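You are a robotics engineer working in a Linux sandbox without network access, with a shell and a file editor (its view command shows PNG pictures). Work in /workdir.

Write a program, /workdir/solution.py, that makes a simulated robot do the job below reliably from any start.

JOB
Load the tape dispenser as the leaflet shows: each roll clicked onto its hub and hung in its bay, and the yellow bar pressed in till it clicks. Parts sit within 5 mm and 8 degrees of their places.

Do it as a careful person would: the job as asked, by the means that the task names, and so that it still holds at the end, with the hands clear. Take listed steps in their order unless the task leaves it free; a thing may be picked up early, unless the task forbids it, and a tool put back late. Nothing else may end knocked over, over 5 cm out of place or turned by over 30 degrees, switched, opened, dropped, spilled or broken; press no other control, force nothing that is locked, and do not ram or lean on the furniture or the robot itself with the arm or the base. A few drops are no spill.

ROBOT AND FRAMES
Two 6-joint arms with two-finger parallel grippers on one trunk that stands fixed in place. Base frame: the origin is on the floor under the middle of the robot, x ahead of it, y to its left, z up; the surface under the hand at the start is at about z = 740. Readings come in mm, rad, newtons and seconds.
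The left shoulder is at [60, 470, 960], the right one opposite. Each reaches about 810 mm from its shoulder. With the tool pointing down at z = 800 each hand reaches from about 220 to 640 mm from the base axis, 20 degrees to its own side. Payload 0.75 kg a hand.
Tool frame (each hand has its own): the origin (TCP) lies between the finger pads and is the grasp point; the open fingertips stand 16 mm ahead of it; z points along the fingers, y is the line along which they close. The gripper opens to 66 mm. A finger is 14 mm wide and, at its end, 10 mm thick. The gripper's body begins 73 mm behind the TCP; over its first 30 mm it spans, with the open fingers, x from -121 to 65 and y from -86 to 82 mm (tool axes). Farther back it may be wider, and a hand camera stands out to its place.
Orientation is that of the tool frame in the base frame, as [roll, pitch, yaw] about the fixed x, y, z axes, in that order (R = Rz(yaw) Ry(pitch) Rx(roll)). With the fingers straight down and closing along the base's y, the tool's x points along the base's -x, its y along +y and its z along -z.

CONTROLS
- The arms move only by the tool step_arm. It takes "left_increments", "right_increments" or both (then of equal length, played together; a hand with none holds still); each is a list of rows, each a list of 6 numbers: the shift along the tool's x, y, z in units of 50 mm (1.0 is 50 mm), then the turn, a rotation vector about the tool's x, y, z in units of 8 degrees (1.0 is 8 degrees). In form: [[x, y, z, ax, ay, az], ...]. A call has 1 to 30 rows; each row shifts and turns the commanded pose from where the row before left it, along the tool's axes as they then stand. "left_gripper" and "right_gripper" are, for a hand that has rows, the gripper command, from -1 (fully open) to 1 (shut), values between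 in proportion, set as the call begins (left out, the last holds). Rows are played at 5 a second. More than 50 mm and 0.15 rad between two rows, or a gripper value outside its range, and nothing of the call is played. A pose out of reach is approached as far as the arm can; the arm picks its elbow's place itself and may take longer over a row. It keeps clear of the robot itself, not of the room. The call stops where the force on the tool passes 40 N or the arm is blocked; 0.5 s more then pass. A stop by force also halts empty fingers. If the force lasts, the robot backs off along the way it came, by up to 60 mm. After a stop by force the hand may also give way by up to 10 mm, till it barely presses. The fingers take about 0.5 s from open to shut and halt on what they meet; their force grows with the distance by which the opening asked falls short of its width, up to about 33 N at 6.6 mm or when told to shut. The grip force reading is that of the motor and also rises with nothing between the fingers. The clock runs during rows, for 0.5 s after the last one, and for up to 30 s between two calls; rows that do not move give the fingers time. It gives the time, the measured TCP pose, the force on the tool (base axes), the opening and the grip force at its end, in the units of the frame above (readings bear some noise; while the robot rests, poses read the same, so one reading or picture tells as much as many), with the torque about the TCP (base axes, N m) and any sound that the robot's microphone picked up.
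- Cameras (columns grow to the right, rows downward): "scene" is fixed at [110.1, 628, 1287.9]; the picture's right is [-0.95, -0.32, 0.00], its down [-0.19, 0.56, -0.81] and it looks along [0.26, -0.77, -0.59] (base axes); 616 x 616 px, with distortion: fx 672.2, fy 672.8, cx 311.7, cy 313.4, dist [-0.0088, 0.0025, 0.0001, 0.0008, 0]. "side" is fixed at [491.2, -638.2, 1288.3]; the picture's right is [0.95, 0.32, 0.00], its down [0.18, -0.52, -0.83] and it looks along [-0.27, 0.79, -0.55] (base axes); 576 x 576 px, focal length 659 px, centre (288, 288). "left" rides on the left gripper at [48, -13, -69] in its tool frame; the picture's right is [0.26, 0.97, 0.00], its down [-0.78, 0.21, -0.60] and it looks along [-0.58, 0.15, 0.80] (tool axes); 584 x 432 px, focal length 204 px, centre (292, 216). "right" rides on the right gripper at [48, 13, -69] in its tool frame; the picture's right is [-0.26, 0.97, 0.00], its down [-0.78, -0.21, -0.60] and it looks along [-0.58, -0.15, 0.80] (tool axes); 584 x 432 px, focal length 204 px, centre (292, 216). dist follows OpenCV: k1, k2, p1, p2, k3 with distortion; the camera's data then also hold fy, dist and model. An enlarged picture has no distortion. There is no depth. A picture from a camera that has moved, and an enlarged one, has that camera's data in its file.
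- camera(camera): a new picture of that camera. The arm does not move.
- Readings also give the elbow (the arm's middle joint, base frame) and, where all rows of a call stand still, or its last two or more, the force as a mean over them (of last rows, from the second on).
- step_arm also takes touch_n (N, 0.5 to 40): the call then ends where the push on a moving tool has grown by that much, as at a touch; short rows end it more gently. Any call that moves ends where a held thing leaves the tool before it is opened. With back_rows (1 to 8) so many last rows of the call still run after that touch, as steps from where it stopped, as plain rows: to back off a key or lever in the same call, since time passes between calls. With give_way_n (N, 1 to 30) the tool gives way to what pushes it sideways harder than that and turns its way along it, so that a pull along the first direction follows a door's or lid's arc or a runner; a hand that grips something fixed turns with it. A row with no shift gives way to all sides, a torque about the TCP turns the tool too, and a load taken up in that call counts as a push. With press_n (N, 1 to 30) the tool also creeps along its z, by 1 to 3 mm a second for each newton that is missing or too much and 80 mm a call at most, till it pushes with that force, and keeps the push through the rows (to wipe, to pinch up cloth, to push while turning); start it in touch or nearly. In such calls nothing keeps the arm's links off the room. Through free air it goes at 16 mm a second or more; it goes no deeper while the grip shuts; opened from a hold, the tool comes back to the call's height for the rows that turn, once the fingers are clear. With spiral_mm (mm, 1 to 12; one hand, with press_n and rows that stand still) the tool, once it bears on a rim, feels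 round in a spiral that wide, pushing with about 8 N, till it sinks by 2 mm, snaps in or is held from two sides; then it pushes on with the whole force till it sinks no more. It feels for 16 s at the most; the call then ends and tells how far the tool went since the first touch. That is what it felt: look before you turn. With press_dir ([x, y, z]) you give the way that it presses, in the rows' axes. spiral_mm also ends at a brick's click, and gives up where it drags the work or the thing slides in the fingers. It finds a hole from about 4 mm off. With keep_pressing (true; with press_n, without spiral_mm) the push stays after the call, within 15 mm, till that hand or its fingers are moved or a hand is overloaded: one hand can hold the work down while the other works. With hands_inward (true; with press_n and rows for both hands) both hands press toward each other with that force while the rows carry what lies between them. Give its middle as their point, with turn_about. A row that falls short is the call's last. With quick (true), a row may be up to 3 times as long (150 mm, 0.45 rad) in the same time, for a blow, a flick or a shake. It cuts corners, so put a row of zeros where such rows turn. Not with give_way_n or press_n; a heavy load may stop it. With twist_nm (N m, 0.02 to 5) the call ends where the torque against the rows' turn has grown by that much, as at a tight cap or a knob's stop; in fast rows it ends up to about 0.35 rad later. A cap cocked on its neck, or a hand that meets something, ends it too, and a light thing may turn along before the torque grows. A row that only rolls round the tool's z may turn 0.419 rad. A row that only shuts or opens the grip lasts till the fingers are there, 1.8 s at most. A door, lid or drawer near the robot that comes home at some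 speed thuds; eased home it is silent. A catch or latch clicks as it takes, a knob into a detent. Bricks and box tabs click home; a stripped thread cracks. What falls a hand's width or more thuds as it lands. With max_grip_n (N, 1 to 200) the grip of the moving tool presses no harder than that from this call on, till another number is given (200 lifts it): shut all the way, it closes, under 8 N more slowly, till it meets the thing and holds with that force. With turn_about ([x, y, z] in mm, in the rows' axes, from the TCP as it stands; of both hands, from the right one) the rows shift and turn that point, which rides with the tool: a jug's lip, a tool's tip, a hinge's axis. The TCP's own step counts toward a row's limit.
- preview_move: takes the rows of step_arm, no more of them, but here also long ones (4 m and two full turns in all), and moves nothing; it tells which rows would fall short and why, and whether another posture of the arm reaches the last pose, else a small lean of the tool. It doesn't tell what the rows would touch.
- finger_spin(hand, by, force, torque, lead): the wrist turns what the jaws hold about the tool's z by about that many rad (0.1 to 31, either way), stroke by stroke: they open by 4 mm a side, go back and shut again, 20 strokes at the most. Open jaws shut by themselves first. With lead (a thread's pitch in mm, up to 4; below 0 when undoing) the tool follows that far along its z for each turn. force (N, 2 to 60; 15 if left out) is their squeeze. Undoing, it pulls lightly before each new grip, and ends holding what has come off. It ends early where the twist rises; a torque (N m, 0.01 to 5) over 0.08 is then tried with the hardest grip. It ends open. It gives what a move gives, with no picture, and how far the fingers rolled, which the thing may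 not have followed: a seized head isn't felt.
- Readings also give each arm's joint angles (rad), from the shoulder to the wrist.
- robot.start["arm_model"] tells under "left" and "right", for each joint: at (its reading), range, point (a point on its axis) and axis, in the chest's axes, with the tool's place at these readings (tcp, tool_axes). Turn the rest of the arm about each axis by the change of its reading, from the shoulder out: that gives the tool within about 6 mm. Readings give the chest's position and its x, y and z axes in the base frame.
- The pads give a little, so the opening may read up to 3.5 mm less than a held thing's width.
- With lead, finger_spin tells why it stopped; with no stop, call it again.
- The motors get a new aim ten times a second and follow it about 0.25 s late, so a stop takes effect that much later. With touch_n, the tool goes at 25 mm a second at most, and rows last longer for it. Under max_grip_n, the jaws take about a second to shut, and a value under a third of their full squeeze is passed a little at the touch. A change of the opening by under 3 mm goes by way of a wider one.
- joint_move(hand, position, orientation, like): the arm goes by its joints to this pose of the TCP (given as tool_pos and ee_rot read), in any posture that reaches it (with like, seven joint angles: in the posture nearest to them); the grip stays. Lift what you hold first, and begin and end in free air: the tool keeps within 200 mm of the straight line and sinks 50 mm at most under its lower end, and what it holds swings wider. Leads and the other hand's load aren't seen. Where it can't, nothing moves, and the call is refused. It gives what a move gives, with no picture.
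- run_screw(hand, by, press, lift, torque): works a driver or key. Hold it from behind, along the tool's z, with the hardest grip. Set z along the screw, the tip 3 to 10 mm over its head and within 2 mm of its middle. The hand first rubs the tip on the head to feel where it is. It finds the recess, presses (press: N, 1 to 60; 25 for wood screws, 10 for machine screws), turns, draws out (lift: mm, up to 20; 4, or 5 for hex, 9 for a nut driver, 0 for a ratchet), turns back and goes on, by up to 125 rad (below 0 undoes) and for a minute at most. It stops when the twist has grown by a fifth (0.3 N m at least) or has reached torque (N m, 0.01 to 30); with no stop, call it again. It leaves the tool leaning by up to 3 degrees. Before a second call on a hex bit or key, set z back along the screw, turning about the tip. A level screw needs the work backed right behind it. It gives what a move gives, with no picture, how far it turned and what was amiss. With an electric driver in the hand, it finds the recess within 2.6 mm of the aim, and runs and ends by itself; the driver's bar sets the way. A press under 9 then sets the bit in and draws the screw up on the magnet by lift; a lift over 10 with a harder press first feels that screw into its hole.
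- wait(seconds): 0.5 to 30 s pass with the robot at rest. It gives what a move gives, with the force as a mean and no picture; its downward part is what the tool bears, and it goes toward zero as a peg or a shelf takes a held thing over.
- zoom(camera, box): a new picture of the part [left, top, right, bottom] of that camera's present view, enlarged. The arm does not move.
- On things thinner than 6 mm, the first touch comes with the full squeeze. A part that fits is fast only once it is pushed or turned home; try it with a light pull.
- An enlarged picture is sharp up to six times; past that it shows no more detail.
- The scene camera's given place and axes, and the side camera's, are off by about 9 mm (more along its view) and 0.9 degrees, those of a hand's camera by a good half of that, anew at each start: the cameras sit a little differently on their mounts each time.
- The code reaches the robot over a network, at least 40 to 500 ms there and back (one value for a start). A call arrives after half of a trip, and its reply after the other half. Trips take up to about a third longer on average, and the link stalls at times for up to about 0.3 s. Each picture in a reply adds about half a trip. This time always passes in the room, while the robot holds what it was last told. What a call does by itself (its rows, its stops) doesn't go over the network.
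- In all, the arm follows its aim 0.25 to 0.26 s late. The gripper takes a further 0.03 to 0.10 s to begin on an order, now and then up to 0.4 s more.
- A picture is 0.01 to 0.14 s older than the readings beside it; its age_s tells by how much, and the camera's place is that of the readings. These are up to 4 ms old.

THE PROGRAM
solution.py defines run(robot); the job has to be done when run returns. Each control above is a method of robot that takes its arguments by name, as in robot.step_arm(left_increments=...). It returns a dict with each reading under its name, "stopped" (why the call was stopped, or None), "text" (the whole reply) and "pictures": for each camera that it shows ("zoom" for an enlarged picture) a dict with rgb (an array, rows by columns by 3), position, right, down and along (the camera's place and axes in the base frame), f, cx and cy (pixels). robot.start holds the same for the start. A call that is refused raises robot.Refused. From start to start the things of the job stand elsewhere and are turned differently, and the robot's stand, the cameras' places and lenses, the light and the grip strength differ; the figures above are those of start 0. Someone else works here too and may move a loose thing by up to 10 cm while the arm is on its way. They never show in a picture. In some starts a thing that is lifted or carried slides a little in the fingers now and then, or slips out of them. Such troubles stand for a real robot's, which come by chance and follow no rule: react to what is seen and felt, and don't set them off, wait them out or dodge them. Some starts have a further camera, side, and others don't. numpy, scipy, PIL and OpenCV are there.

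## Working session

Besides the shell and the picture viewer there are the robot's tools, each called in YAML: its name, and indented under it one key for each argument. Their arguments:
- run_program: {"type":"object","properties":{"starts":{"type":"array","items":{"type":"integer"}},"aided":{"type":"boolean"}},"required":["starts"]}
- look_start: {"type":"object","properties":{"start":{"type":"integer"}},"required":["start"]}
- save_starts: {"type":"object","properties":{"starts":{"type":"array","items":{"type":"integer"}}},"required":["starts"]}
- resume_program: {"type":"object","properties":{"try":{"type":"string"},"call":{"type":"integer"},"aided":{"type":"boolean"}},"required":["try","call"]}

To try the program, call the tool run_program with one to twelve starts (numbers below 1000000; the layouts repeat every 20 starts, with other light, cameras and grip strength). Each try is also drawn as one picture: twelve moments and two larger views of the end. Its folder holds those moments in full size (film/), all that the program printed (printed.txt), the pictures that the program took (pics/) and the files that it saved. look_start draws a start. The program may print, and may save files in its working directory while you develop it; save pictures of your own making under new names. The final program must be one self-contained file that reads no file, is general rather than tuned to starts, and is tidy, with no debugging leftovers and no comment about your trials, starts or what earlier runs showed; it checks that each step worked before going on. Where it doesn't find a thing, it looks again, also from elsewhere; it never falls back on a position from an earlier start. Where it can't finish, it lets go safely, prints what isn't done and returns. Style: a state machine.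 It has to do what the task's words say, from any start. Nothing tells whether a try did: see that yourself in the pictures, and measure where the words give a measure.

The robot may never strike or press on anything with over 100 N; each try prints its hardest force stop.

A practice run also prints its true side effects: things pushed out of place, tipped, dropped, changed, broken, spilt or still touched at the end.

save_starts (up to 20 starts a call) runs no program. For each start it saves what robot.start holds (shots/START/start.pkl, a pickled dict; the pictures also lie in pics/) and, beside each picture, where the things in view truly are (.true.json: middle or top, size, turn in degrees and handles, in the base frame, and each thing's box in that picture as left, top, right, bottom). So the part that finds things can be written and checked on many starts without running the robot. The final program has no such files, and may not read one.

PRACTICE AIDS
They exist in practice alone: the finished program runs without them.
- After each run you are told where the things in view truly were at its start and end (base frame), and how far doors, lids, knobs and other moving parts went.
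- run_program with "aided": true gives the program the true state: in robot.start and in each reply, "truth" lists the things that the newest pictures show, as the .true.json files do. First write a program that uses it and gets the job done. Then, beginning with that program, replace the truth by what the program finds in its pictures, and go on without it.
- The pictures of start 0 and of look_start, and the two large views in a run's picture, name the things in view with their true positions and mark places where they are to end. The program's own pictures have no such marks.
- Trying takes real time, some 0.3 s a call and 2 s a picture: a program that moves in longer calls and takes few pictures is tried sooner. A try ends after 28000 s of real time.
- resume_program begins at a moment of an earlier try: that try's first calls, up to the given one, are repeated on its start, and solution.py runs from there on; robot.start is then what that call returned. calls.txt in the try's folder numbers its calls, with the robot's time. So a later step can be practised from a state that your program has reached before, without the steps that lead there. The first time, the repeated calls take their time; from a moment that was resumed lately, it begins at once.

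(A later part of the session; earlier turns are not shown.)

run_program:
  starts: [1,3,4,5,6,7]
  aided: true

```text
start 1: the program ran to its end; ended at 924 s after 493 calls; force stops 0; side effects: none; picture: runs/018_start1/film.png
truly, at the start (base frame, mm): tape dispenser middle [484.0, 166.0, 785.0], turned -95.0 degrees; narrow hub middle [565.0, 300.0, 793.0], turned -90.0 degrees; wide hub middle [565.0, 20.0, 799.0], turned -90.0 degrees; double-sided tape roll middle [430.0, 311.0, 752.0], turned -92.0 degrees; kraft tape roll middle [437.0, 15.0, 758.0], turned -86.0 degrees; tape rest bar middle [602.0, 160.0, 753.0], turned -90.0 degrees; kraft snack box lid lip middle [395.0, -172.0, 744.0], turned to 12.0 degrees (shut 90.0, open 0.0); kraft snack box left lid corner flap middle [304.0, -172.0, 743.0], turned to -0.0 degrees (shut 90.0, open 0.0); strawberry drink middle [412.0, 429.0, 782.0], turned -20.0 degrees; kraft snack box left lid tongue middle [303.0, -208.0, 744.0], turned to -0.0 degrees (shut 36.0, open 0.0); mango drink middle [482.0, 429.0, 782.0], turned -20.0 degrees; kraft snack box right lid corner flap middle [486.0, -172.0, 743.0], turned to -0.0 degrees (shut 90.0, open 0.0); kraft snack box left lid skirt middle [306.0, -245.0, 743.0], turned to 12.0 degrees (shut 90.0, open 0.0); kraft snack box lid middle [395.0, -245.0, 740.0], turned to -0.0 degrees (shut 90.0, open 0.0); kraft snack box right lid tongue middle [487.0, -208.0, 744.0], turned to -0.0 degrees (shut 36.0, open 0.0); mango drink middle [412.0, 497.0, 782.0], turned -90.0 degrees
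truly, at the end (base frame, mm): tape dispenser middle [484.0, 166.0, 785.0], turned -95.0 degrees; narrow hub middle [505.0, 201.0, 812.0], turned -5.0 degrees; wide hub middle [499.0, 132.0, 812.0], turned -5.0 degrees; double-sided tape roll middle [504.0, 200.0, 812.0], turned 175.0 degrees; kraft tape roll middle [499.0, 134.0, 812.0], turned -5.0 degrees; tape rest bar middle [420.0, 172.0, 807.0], turned 85.0 degrees; strawberry drink middle [412.0, 429.0, 782.0], turned -20.0 degrees; mango drink middle [412.0, 497.0, 782.0], turned -90.0 degrees; kraft snack box left back tongue middle [280.0, -386.0, 750.0], turned to -0.0 degrees (shut 65.0, open 0.0); kraft snack box left wall middle [297.0, -425.0, 747.0], turned to 12.0 degrees (shut 90.0, open 0.0); mango drink middle [482.0, 429.0, 782.0], turned -20.0 degrees; kraft snack box left front tongue middle [280.0, -464.0, 750.0], turned to -0.0 degrees (shut 65.0, open 0.0); kraft snack box middle [395.0, -425.0, 740.0], turned 0.0 degrees; kraft snack box left back corner flap middle [311.0, -340.0, 740.0], turned to 0.0 degrees (shut 90.0, open 0.0); kraft snack box back wall middle [395.0, -336.0, 740.0], turned to -0.0 degrees (shut 90.0, open 0.0); strawberry drink middle [482.0, 497.0, 782.0], turned -55.0 degrees
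truly, parts that move: kraft snack box lid lip turns from 90 (shut) to 0 (open) degrees: 12 at the start, 12 to 12 on the way, 12 at the end; kraft snack box left lid corner flap turns from 90 (shut) to 0 (open) degrees: -0 at the start, -0 to -0 on the way, -0 at the end; kraft snack box left lid tongue turns from 36 (shut) to 0 (open) degrees: -0 at the start, -0 to -0 on the way, -0 at the end; kraft snack box right lid corner flap turns from 90 (shut) to 0 (open) degrees: -0 at the start, -0 to -0 on the way, -0 at the end; kraft snack box left lid skirt turns from 90 (shut) to 0 (open) degrees: 12 at the start, 12 to 12 on the way, 12 at the end; kraft snack box lid turns from 90 (shut) to 0 (open) degrees: -0 at the start, -0 to -0 on the way, -0 at the end; kraft snack box right lid tongue turns from 36 (shut) to 0 (open) degrees: -0 at the start, -0 to -0 on the way, -0 at the end; kraft snack box right lid skirt turns from 90 (shut) to 0 (open) degrees: 12 at the start, 12 to 12 on the way, 12 at the end
Setback: the white roll is not where it was.
Setback: out of reach of the left arm.
Setback: the left arm cannot reach that far.
Setback: the left arm cannot reach that far.
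Setback: something is in the way of the right hand.
The dispenser is loaded.

start 3: the program ran to its end; ended at 612 s after 362 calls; force stops 2, the hardest at 41 N; side effects: none; picture: runs/018_start3/film.png
truly, at the start (base frame, mm): tape dispenser middle [323.0, 69.0, 785.0], turned -178.0 degrees; narrow hub middle [465.0, 200.0, 793.0], turned -90.0 degrees; wide hub middle [465.0, -80.0, 799.0], turned -90.0 degrees; double-sided tape roll middle [334.0, 225.0, 752.0], turned -90.0 degrees; kraft tape roll middle [351.0, -87.0, 758.0], turned -89.0 degrees; tape rest bar middle [455.0, 50.0, 753.0], turned -75.0 degrees; kraft snack box lid lip middle [295.0, -272.0, 744.0], turned to 12.0 degrees (shut 90.0, open 0.0); kraft snack box left lid corner flap middle [204.0, -272.0, 743.0], turned to -0.0 degrees (shut 90.0, open 0.0); kraft snack box right lid corner flap middle [386.0, -272.0, 743.0], turned to -0.0 degrees (shut 90.0, open 0.0); kraft snack box left lid tongue middle [203.0, -308.0, 744.0], turned to -0.0 degrees (shut 36.0, open 0.0); strawberry drink middle [312.0, 329.0, 782.0], turned -20.0 degrees; kraft snack box right lid tongue middle [387.0, -308.0, 744.0], turned to -0.0 degrees (shut 36.0, open 0.0); mango drink middle [382.0, 329.0, 782.0], turned -20.0 degrees; kraft snack box lid middle [295.0, -345.0, 740.0], turned to -0.0 degrees (shut 90.0, open 0.0); kraft snack box left lid skirt middle [206.0, -346.0, 743.0], turned to 12.0 degrees (shut 90.0, open 0.0); kraft snack box right lid skirt middle [384.0, -346.0, 743.0], turned to 12.0 degrees (shut 90.0, open 0.0)
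truly, at the end (base frame, mm): tape dispenser middle [323.0, 69.0, 785.0], turned -178.0 degrees; narrow hub middle [465.0, 200.0, 793.0], turned -90.0 degrees; wide hub middle [465.0, -80.0, 799.0], turned -90.0 degrees; double-sided tape roll middle [334.0, 225.0, 752.0], turned -90.0 degrees; kraft tape roll middle [351.0, -87.0, 758.0], turned -89.0 degrees; tape rest bar middle [422.0, 45.0, 749.0], turned -76.0 degrees; strawberry drink middle [382.0, 397.0, 782.0], turned -55.0 degrees; mango drink middle [312.0, 397.0, 782.0], turned -90.0 degrees; mango drink middle [382.0, 329.0, 782.0], turned -20.0 degrees; strawberry drink middle [312.0, 329.0, 782.0], turned -20.0 degrees; mango drink middle [382.0, 465.0, 782.0], turned -55.0 degrees; strawberry drink middle [312.0, 465.0, 782.0], turned -90.0 degrees; mango drink middle [452.0, 397.0, 782.0], turned 15.0 degrees; strawberry drink middle [452.0, 465.0, 782.0], turned 15.0 degrees; kraft snack box right back corner flap middle [379.0, -440.0, 740.0], turned to 0.0 degrees (shut 90.0, open 0.0); kraft snack box right lid skirt middle [384.0, -346.0, 743.0], turned to 12.0 degrees (shut 90.0, open 0.0)
truly, parts that move: kraft snack box lid lip turns from 90 (shut) to 0 (open) degrees: 12 at the start, 12 to 12 on the way, 12 at the end; kraft snack box left lid corner flap turns from 90 (shut) to 0 (open) degrees: -0 at the start, -0 to -0 on the way, -0 at the end; kraft snack box right lid corner flap turns from 90 (shut) to 0 (open) degrees: -0 at the start, -0 to -0 on the way, -0 at the end; kraft snack box left lid tongue turns from 36 (shut) to 0 (open) degrees: -0 at the start, -0 to -0 on the way, -0 at the end; kraft snack box right lid tongue turns from 36 (shut) to 0 (open) degrees: -0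 at the start, -0 to -0 on the way, -0 at the end; kraft snack box lid turns from 90 (shut) to 0 (open) degrees: -0 at the start, -0 to -0 on the way, -0 at the end; kraft snack box left lid skirt turns from 90 (shut) to 0 (open) degrees: 12 at the start, 12 to 12 on the way, 12 at the end; kraft snack box right lid skirt turns from 90 (shut) to 0 (open) degrees: 12 at the start, 12 to 12 on the way, 12 at the end
Setback: the bar slipped from the left hand.
Setback: the left arm was stopped: stopped in row 2 (left hand): the force on the tool passed its limit at 40 N (the readings are from after the stop); the commanded pose is now the measured one.
Setback: the left hand does not come to rest in its place.
Setback: something is in the way of the left hand.
Setback: something is in the way of the left hand.
Setback: out of reach of the left arm.
Setback: the left arm cannot reach that far.
Setback: the left arm was stopped: stopped in row 3 (left hand): the force on the tool passed its limit at 41 N (the readings are from after the stop); the commanded pose is now the measured one.
Setback: the left arm cannot reach that far.
Setback: the left arm cannot reach that far.
Setback: the left arm cannot reach that far.
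Setback: the left arm cannot reach that far.
Setback: the left arm cannot reach that far.
Setback: the left arm cannot reach that far.
Setback: the left arm cannot reach that far.
Setback: the left arm cannot reach that far.
Setback: the left arm cannot reach that far.
Not done: the bar is not pressed in; the white roll is not hung; the kraft roll is not hung.

start 4: the program ran to its end; ended at 619 s after 390 calls; force stops 0; side effects: none; picture: runs/018_start4/film.png
truly, at the start (base frame, mm): tape dispenser middle [419.0, 107.0, 785.0], turned -82.0 degrees; narrow hub middle [515.0, 250.0, 793.0], turned -90.0 degrees; wide hub middle [515.0, -30.0, 799.0], turned -90.0 degrees; double-sided tape roll middle [399.0, 259.0, 752.0], turned 2.0 degrees; kraft tape roll middle [382.0, -63.0, 758.0], turned -180.0 degrees; tape rest bar middle [537.0, 95.0, 753.0], turned -90.0 degrees; strawberry drink middle [362.0, 379.0, 782.0], turned -20.0 degrees; kraft snack box lid lip middle [345.0, -222.0, 744.0], turned to 12.0 degrees (shut 90.0, open 0.0); kraft snack box left lid corner flap middle [254.0, -222.0, 743.0], turned to -0.0 degrees (shut 90.0, open 0.0); mango drink middle [432.0, 379.0, 782.0], turned -20.0 degrees; kraft snack box right lid corner flap middle [436.0, -222.0, 743.0], turned to -0.0 degrees (shut 90.0, open 0.0); kraft snack box left lid tongue middle [253.0, -258.0, 744.0], turned to -0.0 degrees (shut 36.0, open 0.0); kraft snack box right lid tongue middle [437.0, -258.0, 744.0], turned to -0.0 degrees (shut 36.0, open 0.0); kraft snack box lid middle [345.0, -295.0, 740.0], turned to -0.0 degrees (shut 90.0, open 0.0); mango drink middle [362.0, 447.0, 782.0], turned -90.0 degrees; kraft snack box left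 lid skirt middle [256.0, -295.0, 743.0], turned to 12.0 degrees (shut 90.0, open 0.0)
truly, at the end (base frame, mm): tape dispenser middle [419.0, 107.0, 785.0], turned -82.0 degrees; narrow hub middle [432.0, 145.0, 812.0], turned 8.0 degrees; wide hub middle [441.0, 79.0, 812.0], turned 8.0 degrees; double-sided tape roll middle [432.0, 144.0, 812.0], turned -172.0 degrees; kraft tape roll middle [441.0, 80.0, 812.0], turned 8.0 degrees; tape rest bar middle [356.0, 98.0, 807.0], turned -82.0 degrees; strawberry drink middle [362.0, 379.0, 782.0], turned -20.0 degrees; mango drink middle [362.0, 447.0, 782.0], turned -90.0 degrees; mango drink middle [432.0, 379.0, 782.0], turned -20.0 degrees; strawberry drink middle [432.0, 447.0, 782.0], turned -55.0 degrees; strawberry drink middle [362.0, 515.0, 782.0], turned -90.0 degrees; kraft snack box back wall middle [345.0, -386.0, 740.0], turned to -0.0 degrees (shut 90.0, open 0.0); mango drink middle [432.0, 515.0, 782.0], turned -55.0 degrees; kraft snack box middle [345.0, -475.0, 740.0], turned 0.0 degrees; kraft snack box left back corner flap middle [261.0, -390.0, 740.0], turned to 0.0 degrees (shut 90.0, open 0.0); kraft snack box left back tongue middle [230.0, -436.0, 750.0], turned to -0.0 degrees (shut 65.0, open 0.0)
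truly, parts that move: kraft snack box lid lip turns from 90 (shut) to 0 (open) degrees: 12 at the start, 12 to 12 on the way, 12 at the end; kraft snack box left lid corner flap turns from 90 (shut) to 0 (open) degrees: -0 at the start, -0 to -0 on the way, -0 at the end; kraft snack box right lid corner flap turns from 90 (shut) to 0 (open) degrees: -0 at the start, -0 to -0 on the way, -0 at the end; kraft snack box left lid tongue turns from 36 (shut) to 0 (open) degrees: -0 at the start, -0 to -0 on the way, -0 at the end; kraft snack box right lid tongue turns from 36 (shut) to 0 (open) degrees: -0 at the start, -0 to -0 on the way, -0 at the end; kraft snack box lid turns from 90 (shut) to 0 (open) degrees: -0 at the start, -0 to -0 on the way, -0 at the end; kraft snack box left lid skirt turns from 90 (shut) to 0 (open) degrees: 12 at the start, 12 to 12 on the way, 12 at the end; kraft snack box back wall turns from 90 (shut) to 0 (open) degrees: -0 at the start, -0 to -0 on the way, -0 at the end
Setback: the bar is not where it was.
Setback: the kraft roll is not where it was.
Setback: out of reach of the right arm.
The dispenser is loaded.

start 5: the program ran to its end; ended at 653 s after 367 calls; force stops 0; side effects: none; picture: runs/018_start5/film.png
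truly, at the start (base frame, mm): tape dispenser middle [481.0, 51.0, 785.0], turned -89.0 degrees; narrow hub middle [565.0, 200.0, 793.0], turned -90.0 degrees; wide hub middle [565.0, -80.0, 799.0], turned -90.0 degrees; double-sided tape roll middle [436.0, 203.0, 752.0], turned -81.0 degrees; kraft tape roll middle [408.0, -97.0, 758.0], turned 80.0 degrees; tape rest bar middle [592.0, 58.0, 753.0], turned -94.0 degrees; strawberry drink middle [412.0, 329.0, 782.0], turned -20.0 degrees; mango drink middle [482.0, 329.0, 782.0], turned -20.0 degrees; kraft snack box left lid corner flap middle [304.0, -272.0, 743.0], turned to -0.0 degrees (shut 90.0, open 0.0); mango drink middle [412.0, 397.0, 782.0], turned -90.0 degrees; kraft snack box left lid tongue middle [303.0, -308.0, 744.0], turned to -0.0 degrees (shut 36.0, open 0.0); kraft snack box lid lip middle [395.0, -272.0, 744.0], turned to 12.0 degrees (shut 90.0, open 0.0); strawberry drink middle [482.0, 397.0, 782.0], turned -55.0 degrees; kraft snack box left lid skirt middle [306.0, -345.0, 743.0], turned to 12.0 degrees (shut 90.0, open 0.0); strawberry drink middle [412.0, 465.0, 782.0], turned -90.0 degrees; kraft snack box right lid corner flap middle [486.0, -272.0, 743.0], turned to -0.0 degrees (shut 90.0, open 0.0)
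truly, at the end (base frame, mm): tape dispenser middle [481.0, 51.0, 785.0], turned -89.0 degrees; narrow hub middle [498.0, 88.0, 812.0], turned 1.0 degrees; wide hub middle [500.0, 20.0, 812.0], turned 1.0 degrees; double-sided tape roll middle [498.0, 86.0, 812.0], turned 1.0 degrees; kraft tape roll middle [500.0, 21.0, 812.0], turned 1.0 degrees; tape rest bar middle [417.0, 50.0, 807.0], turned -89.0 degrees; mango drink middle [412.0, 397.0, 782.0], turned -90.0 degrees; strawberry drink middle [412.0, 465.0, 782.0], turned -90.0 degrees; strawberry drink middle [412.0, 329.0, 782.0], turned -20.0 degrees; strawberry drink middle [482.0, 397.0, 782.0], turned -55.0 degrees; kraft snack box left lid skirt middle [306.0, -345.0, 743.0], turned to 12.0 degrees (shut 90.0, open 0.0); kraft snack box left back corner flap middle [311.0, -440.0, 740.0], turned to 0.0 degrees (shut 90.0, open 0.0); mango drink middle [482.0, 465.0, 782.0], turned -55.0 degrees; kraft snack box left back tongue middle [280.0, -486.0, 750.0], turned to -0.0 degrees (shut 65.0, open 0.0); kraft snack box back wall middle [395.0, -436.0, 740.0], turned to -0.0 degrees (shut 90.0, open 0.0); mango drink middle [482.0, 329.0, 782.0], turned -20.0 degrees
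truly, parts that move: kraft snack box left lid corner flap turns from 90 (shut) to 0 (open) degrees: -0 at the start, -0 to -0 on the way, -0 at the end; kraft snack box left lid tongue turns from 36 (shut) to 0 (open) degrees: -0 at the start, -0 to -0 on the way, -0 at the end; kraft snack box lid lip turns from 90 (shut) to 0 (open) degrees: 12 at the start, 12 to 12 on the way, 12 at the end; kraft snack box left lid skirt turns from 90 (shut) to 0 (open) degrees: 12 at the start, 12 to 12 on the way, 12 at the end; kraft snack box right lid corner flap turns from 90 (shut) to 0 (open) degrees: -0 at the start, -0 to -0 on the way, -0 at the end; kraft snack box left back corner flap turns from 90 (shut) to 0 (open) degrees: 0 at the start, 0 to 0 on the way, 0 at the end; kraft snack box back wall turns from 90 (shut) to 0 (open) degrees: -0 at the start, -0 to -0 on the way, -0 at the end; kraft snack box lid turns from 90 (shut) to 0 (open) degrees: -0 at the start, -0 to -0 on the way, -0 at the end
Setback: the left arm cannot reach that far.
The dispenser is loaded.

start 6: the program ran to its end; ended at 847 s after 505 calls; force stops 1, the hardest at 45 N; side effects: none; picture: runs/018_start6/film.png
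truly, at the start (base frame, mm): tape dispenser middle [485.0, -39.0, 785.0], turned -91.0 degrees; narrow hub middle [565.0, 100.0, 793.0], turned -90.0 degrees; wide hub middle [565.0, -180.0, 799.0], turned -90.0 degrees; double-sided tape roll middle [434.0, 120.0, 752.0], turned -76.0 degrees; kraft tape roll middle [394.0, -211.0, 758.0], turned 80.0 degrees; tape rest bar middle [598.0, -45.0, 753.0], turned -91.0 degrees; kraft snack box lid lip middle [395.0, -372.0, 744.0], turned to 12.0 degrees (shut 90.0, open 0.0); kraft snack box left lid corner flap middle [304.0, -372.0, 743.0], turned to -0.0 degrees (shut 90.0, open 0.0); kraft snack box left lid tongue middle [303.0, -408.0, 744.0], turned to -0.0 degrees (shut 36.0, open 0.0); kraft snack box lid middle [395.0, -445.0, 740.0], turned to -0.0 degrees (shut 90.0, open 0.0); kraft snack box left lid skirt middle [306.0, -446.0, 743.0], turned to 12.0 degrees (shut 90.0, open 0.0); kraft snack box right lid corner flap middle [486.0, -372.0, 743.0], turned to -0.0 degrees (shut 90.0, open 0.0); kraft snack box right lid tongue middle [487.0, -408.0, 744.0], turned to -0.0 degrees (shut 36.0, open 0.0); strawberry drink middle [412.0, 229.0, 782.0], turned -20.0 degrees; kraft snack box right lid skirt middle [484.0, -446.0, 743.0], turned to 12.0 degrees (shut 90.0, open 0.0); mango drink middle [482.0, 229.0, 782.0], turned -20.0 degrees
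truly, at the end (base frame, mm): tape dispenser middle [434.0, -36.0, 785.0], turned -91.0 degrees; narrow hub middle [453.0, 2.0, 812.0], turned 179.0 degrees; wide hub middle [565.0, -180.0, 799.0], turned -90.0 degrees; double-sided tape roll middle [453.0, 0.0, 812.0], turned 179.0 degrees; kraft tape roll middle [402.0, -230.0, 758.0], turned 86.0 degrees; tape rest bar middle [370.0, -35.0, 807.0], turned -91.0 degrees; strawberry drink middle [412.0, 365.0, 782.0], turned -90.0 degrees; mango drink middle [412.0, 297.0, 782.0], turned -90.0 degrees; mango drink middle [482.0, 365.0, 782.0], turned -55.0 degrees; kraft snack box left lid tongue middle [303.0, -408.0, 744.0], turned to -0.0 degrees (shut 36.0, open 0.0); kraft snack box left lid corner flap middle [304.0, -372.0, 743.0], turned to -0.0 degrees (shut 90.0, open 0.0); kraft snack box left lid skirt middle [306.0, -446.0, 743.0], turned to 12.0 degrees (shut 90.0, open 0.0); kraft snack box lid lip middle [395.0, -372.0, 744.0], turned to 12.0 degrees (shut 90.0, open 0.0); kraft snack box lid middle [395.0, -445.0, 740.0], turned to -0.0 degrees (shut 90.0, open 0.0); strawberry drink middle [482.0, 297.0, 782.0], turned -55.0 degrees; strawberry drink middle [412.0, 229.0, 782.0], turned -20.0 degrees
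truly, parts that move: kraft snack box lid lip turns from 90 (shut) to 0 (open) degrees: 12 at the start, 12 to 12 on the way, 12 at the end; kraft snack box left lid corner flap turns from 90 (shut) to 0 (open) degrees: -0 at the start, -0 to -0 on the way, -0 at the end; kraft snack box left lid tongue turns from 36 (shut) to 0 (open) degrees: -0 at the start, -0 to -0 on the way, -0 at the end; kraft snack box lid turns from 90 (shut) to 0 (open) degrees: -0 at the start, -0 to -0 on the way, -0 at the end; kraft snack box left lid skirt turns from 90 (shut) to 0 (open) degrees: 12 at the start, 12 to 12 on the way, 12 at the end; kraft snack box right lid corner flap turns from 90 (shut) to 0 (open) degrees: -0 at the start, -0 to -0 on the way, -0 at the end; kraft snack box right lid tongue turns from 36 (shut) to 0 (open) degrees: -0 at the start, -0 to -0 on the way, -0 at the end; kraft snack box right lid skirt turns from 90 (shut) to 0 (open) degrees: 12 at the start, 12 to 12 on the way, 12 at the end
Setback: the right arm was stopped: stopped in row 3 (right hand): the force on the tool passed its limit at 45 N (the readings are from after the stop); the commanded pose is now the measured one.
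Setback: something is in the way of the right hand.
Setback: the white reel is not where it was.
Setback: the kraft roll is not where it was.
Setback: the kraft roll is not where it was.
Setback: the kraft roll is not where it was.
Setback: the kraft roll is not where it was.
Setback: the kraft roll is not where it was.
Setback: the kraft roll is not where it was.
Setback: the kraft roll is not where it was.
Setback: the kraft roll is not where it was.
Setback: the kraft roll is not where it was.
Setback: the kraft roll is not where it was.
Setback: the kraft roll is not where it was.
Setback: the kraft roll is not where it was.
Setback: the kraft roll is not where it was.
Setback: the kraft roll is not where it was.
Not done: the kraft roll is not hung.

start 7: the program ran to its end; ended at 556 s after 348 calls; force stops 0; side effects: none; picture: runs/018_start7/film.png
truly, at the start (base frame, mm): tape dispenser middle [430.0, 98.0, 785.0], turned -91.0 degrees; narrow hub middle [515.0, 250.0, 793.0], turned -90.0 degrees; wide hub middle [515.0, -30.0, 799.0], turned -90.0 degrees; double-sided tape roll middle [403.0, 269.0, 752.0], turned -88.0 degrees; kraft tape roll middle [390.0, -54.0, 758.0], turned -83.0 degrees; tape rest bar middle [541.0, 107.0, 753.0], turned -88.0 degrees; kraft snack box lid lip middle [345.0, -222.0, 744.0], turned to 12.0 degrees (shut 90.0, open 0.0); kraft snack box left lid corner flap middle [254.0, -222.0, 743.0], turned to -0.0 degrees (shut 90.0, open 0.0); kraft snack box right lid corner flap middle [436.0, -222.0, 743.0], turned to -0.0 degrees (shut 90.0, open 0.0); kraft snack box left lid tongue middle [253.0, -258.0, 744.0], turned to -0.0 degrees (shut 36.0, open 0.0); kraft snack box right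 lid tongue middle [437.0, -258.0, 744.0], turned to -0.0 degrees (shut 36.0, open 0.0); kraft snack box lid middle [345.0, -295.0, 740.0], turned to -0.0 degrees (shut 90.0, open 0.0); kraft snack box left lid skirt middle [256.0, -295.0, 743.0], turned to 12.0 degrees (shut 90.0, open 0.0); kraft snack box right lid skirt middle [435.0, -295.0, 743.0], turned to 12.0 degrees (shut 90.0, open 0.0); strawberry drink middle [362.0, 379.0, 782.0], turned -20.0 degrees; mango drink middle [432.0, 379.0, 782.0], turned -20.0 degrees
truly, at the end (base frame, mm): tape dispenser middle [430.0, 98.0, 785.0], turned -91.0 degrees; narrow hub middle [450.0, 134.0, 812.0], turned -1.0 degrees; wide hub middle [448.0, 65.0, 812.0], turned 179.0 degrees; double-sided tape roll middle [450.0, 133.0, 812.0], turned -1.0 degrees; kraft tape roll middle [448.0, 67.0, 812.0], turned -1.0 degrees; tape rest bar middle [366.0, 99.0, 807.0], turned -92.0 degrees; strawberry drink middle [362.0, 379.0, 782.0], turned -20.0 degrees; mango drink middle [362.0, 447.0, 782.0], turned -90.0 degrees; mango drink middle [432.0, 379.0, 782.0], turned -20.0 degrees; strawberry drink middle [432.0, 447.0, 782.0], turned -55.0 degrees; strawberry drink middle [362.0, 515.0, 782.0], turned -90.0 degrees; mango drink middle [432.0, 515.0, 782.0], turned -55.0 degrees; kraft snack box back wall middle [345.0, -386.0, 740.0], turned to -0.0 degrees (shut 90.0, open 0.0); kraft snack box middle [345.0, -475.0, 740.0], turned 0.0 degrees; kraft snack box left back corner flap middle [261.0, -390.0, 740.0], turned to 0.0 degrees (shut 90.0, open 0.0); mango drink middle [502.0, 447.0, 782.0], turned 15.0 degrees
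truly, parts that move: kraft snack box lid lip turns from 90 (shut) to 0 (open) degrees: 12 at the start, 12 to 12 on the way, 12 at the end; kraft snack box left lid corner flap turns from 90 (shut) to 0 (open) degrees: -0 at the start, -0 to -0 on the way, -0 at the end; kraft snack box right lid corner flap turns from 90 (shut) to 0 (open) degrees: -0 at the start, -0 to -0 on the way, -0 at the end; kraft snack box left lid tongue turns from 36 (shut) to 0 (open) degrees: -0 at the start, -0 to -0 on the way, -0 at the end; kraft snack box right lid tongue turns from 36 (shut) to 0 (open) degrees: -0 at the start, -0 to -0 on the way, -0 at the end; kraft snack box lid turns from 90 (shut) to 0 (open) degrees: -0 at the start, -0 to -0 on the way, -0 at the end; kraft snack box left lid skirt turns from 90 (shut) to 0 (open) degrees: 12 at the start, 12 to 12 on the way, 12 at the end; kraft snack box right lid skirt turns from 90 (shut) to 0 (open) degrees: 12 at the start, 12 to 12 on the way, 12 at the end
The dispenser is loaded.
```

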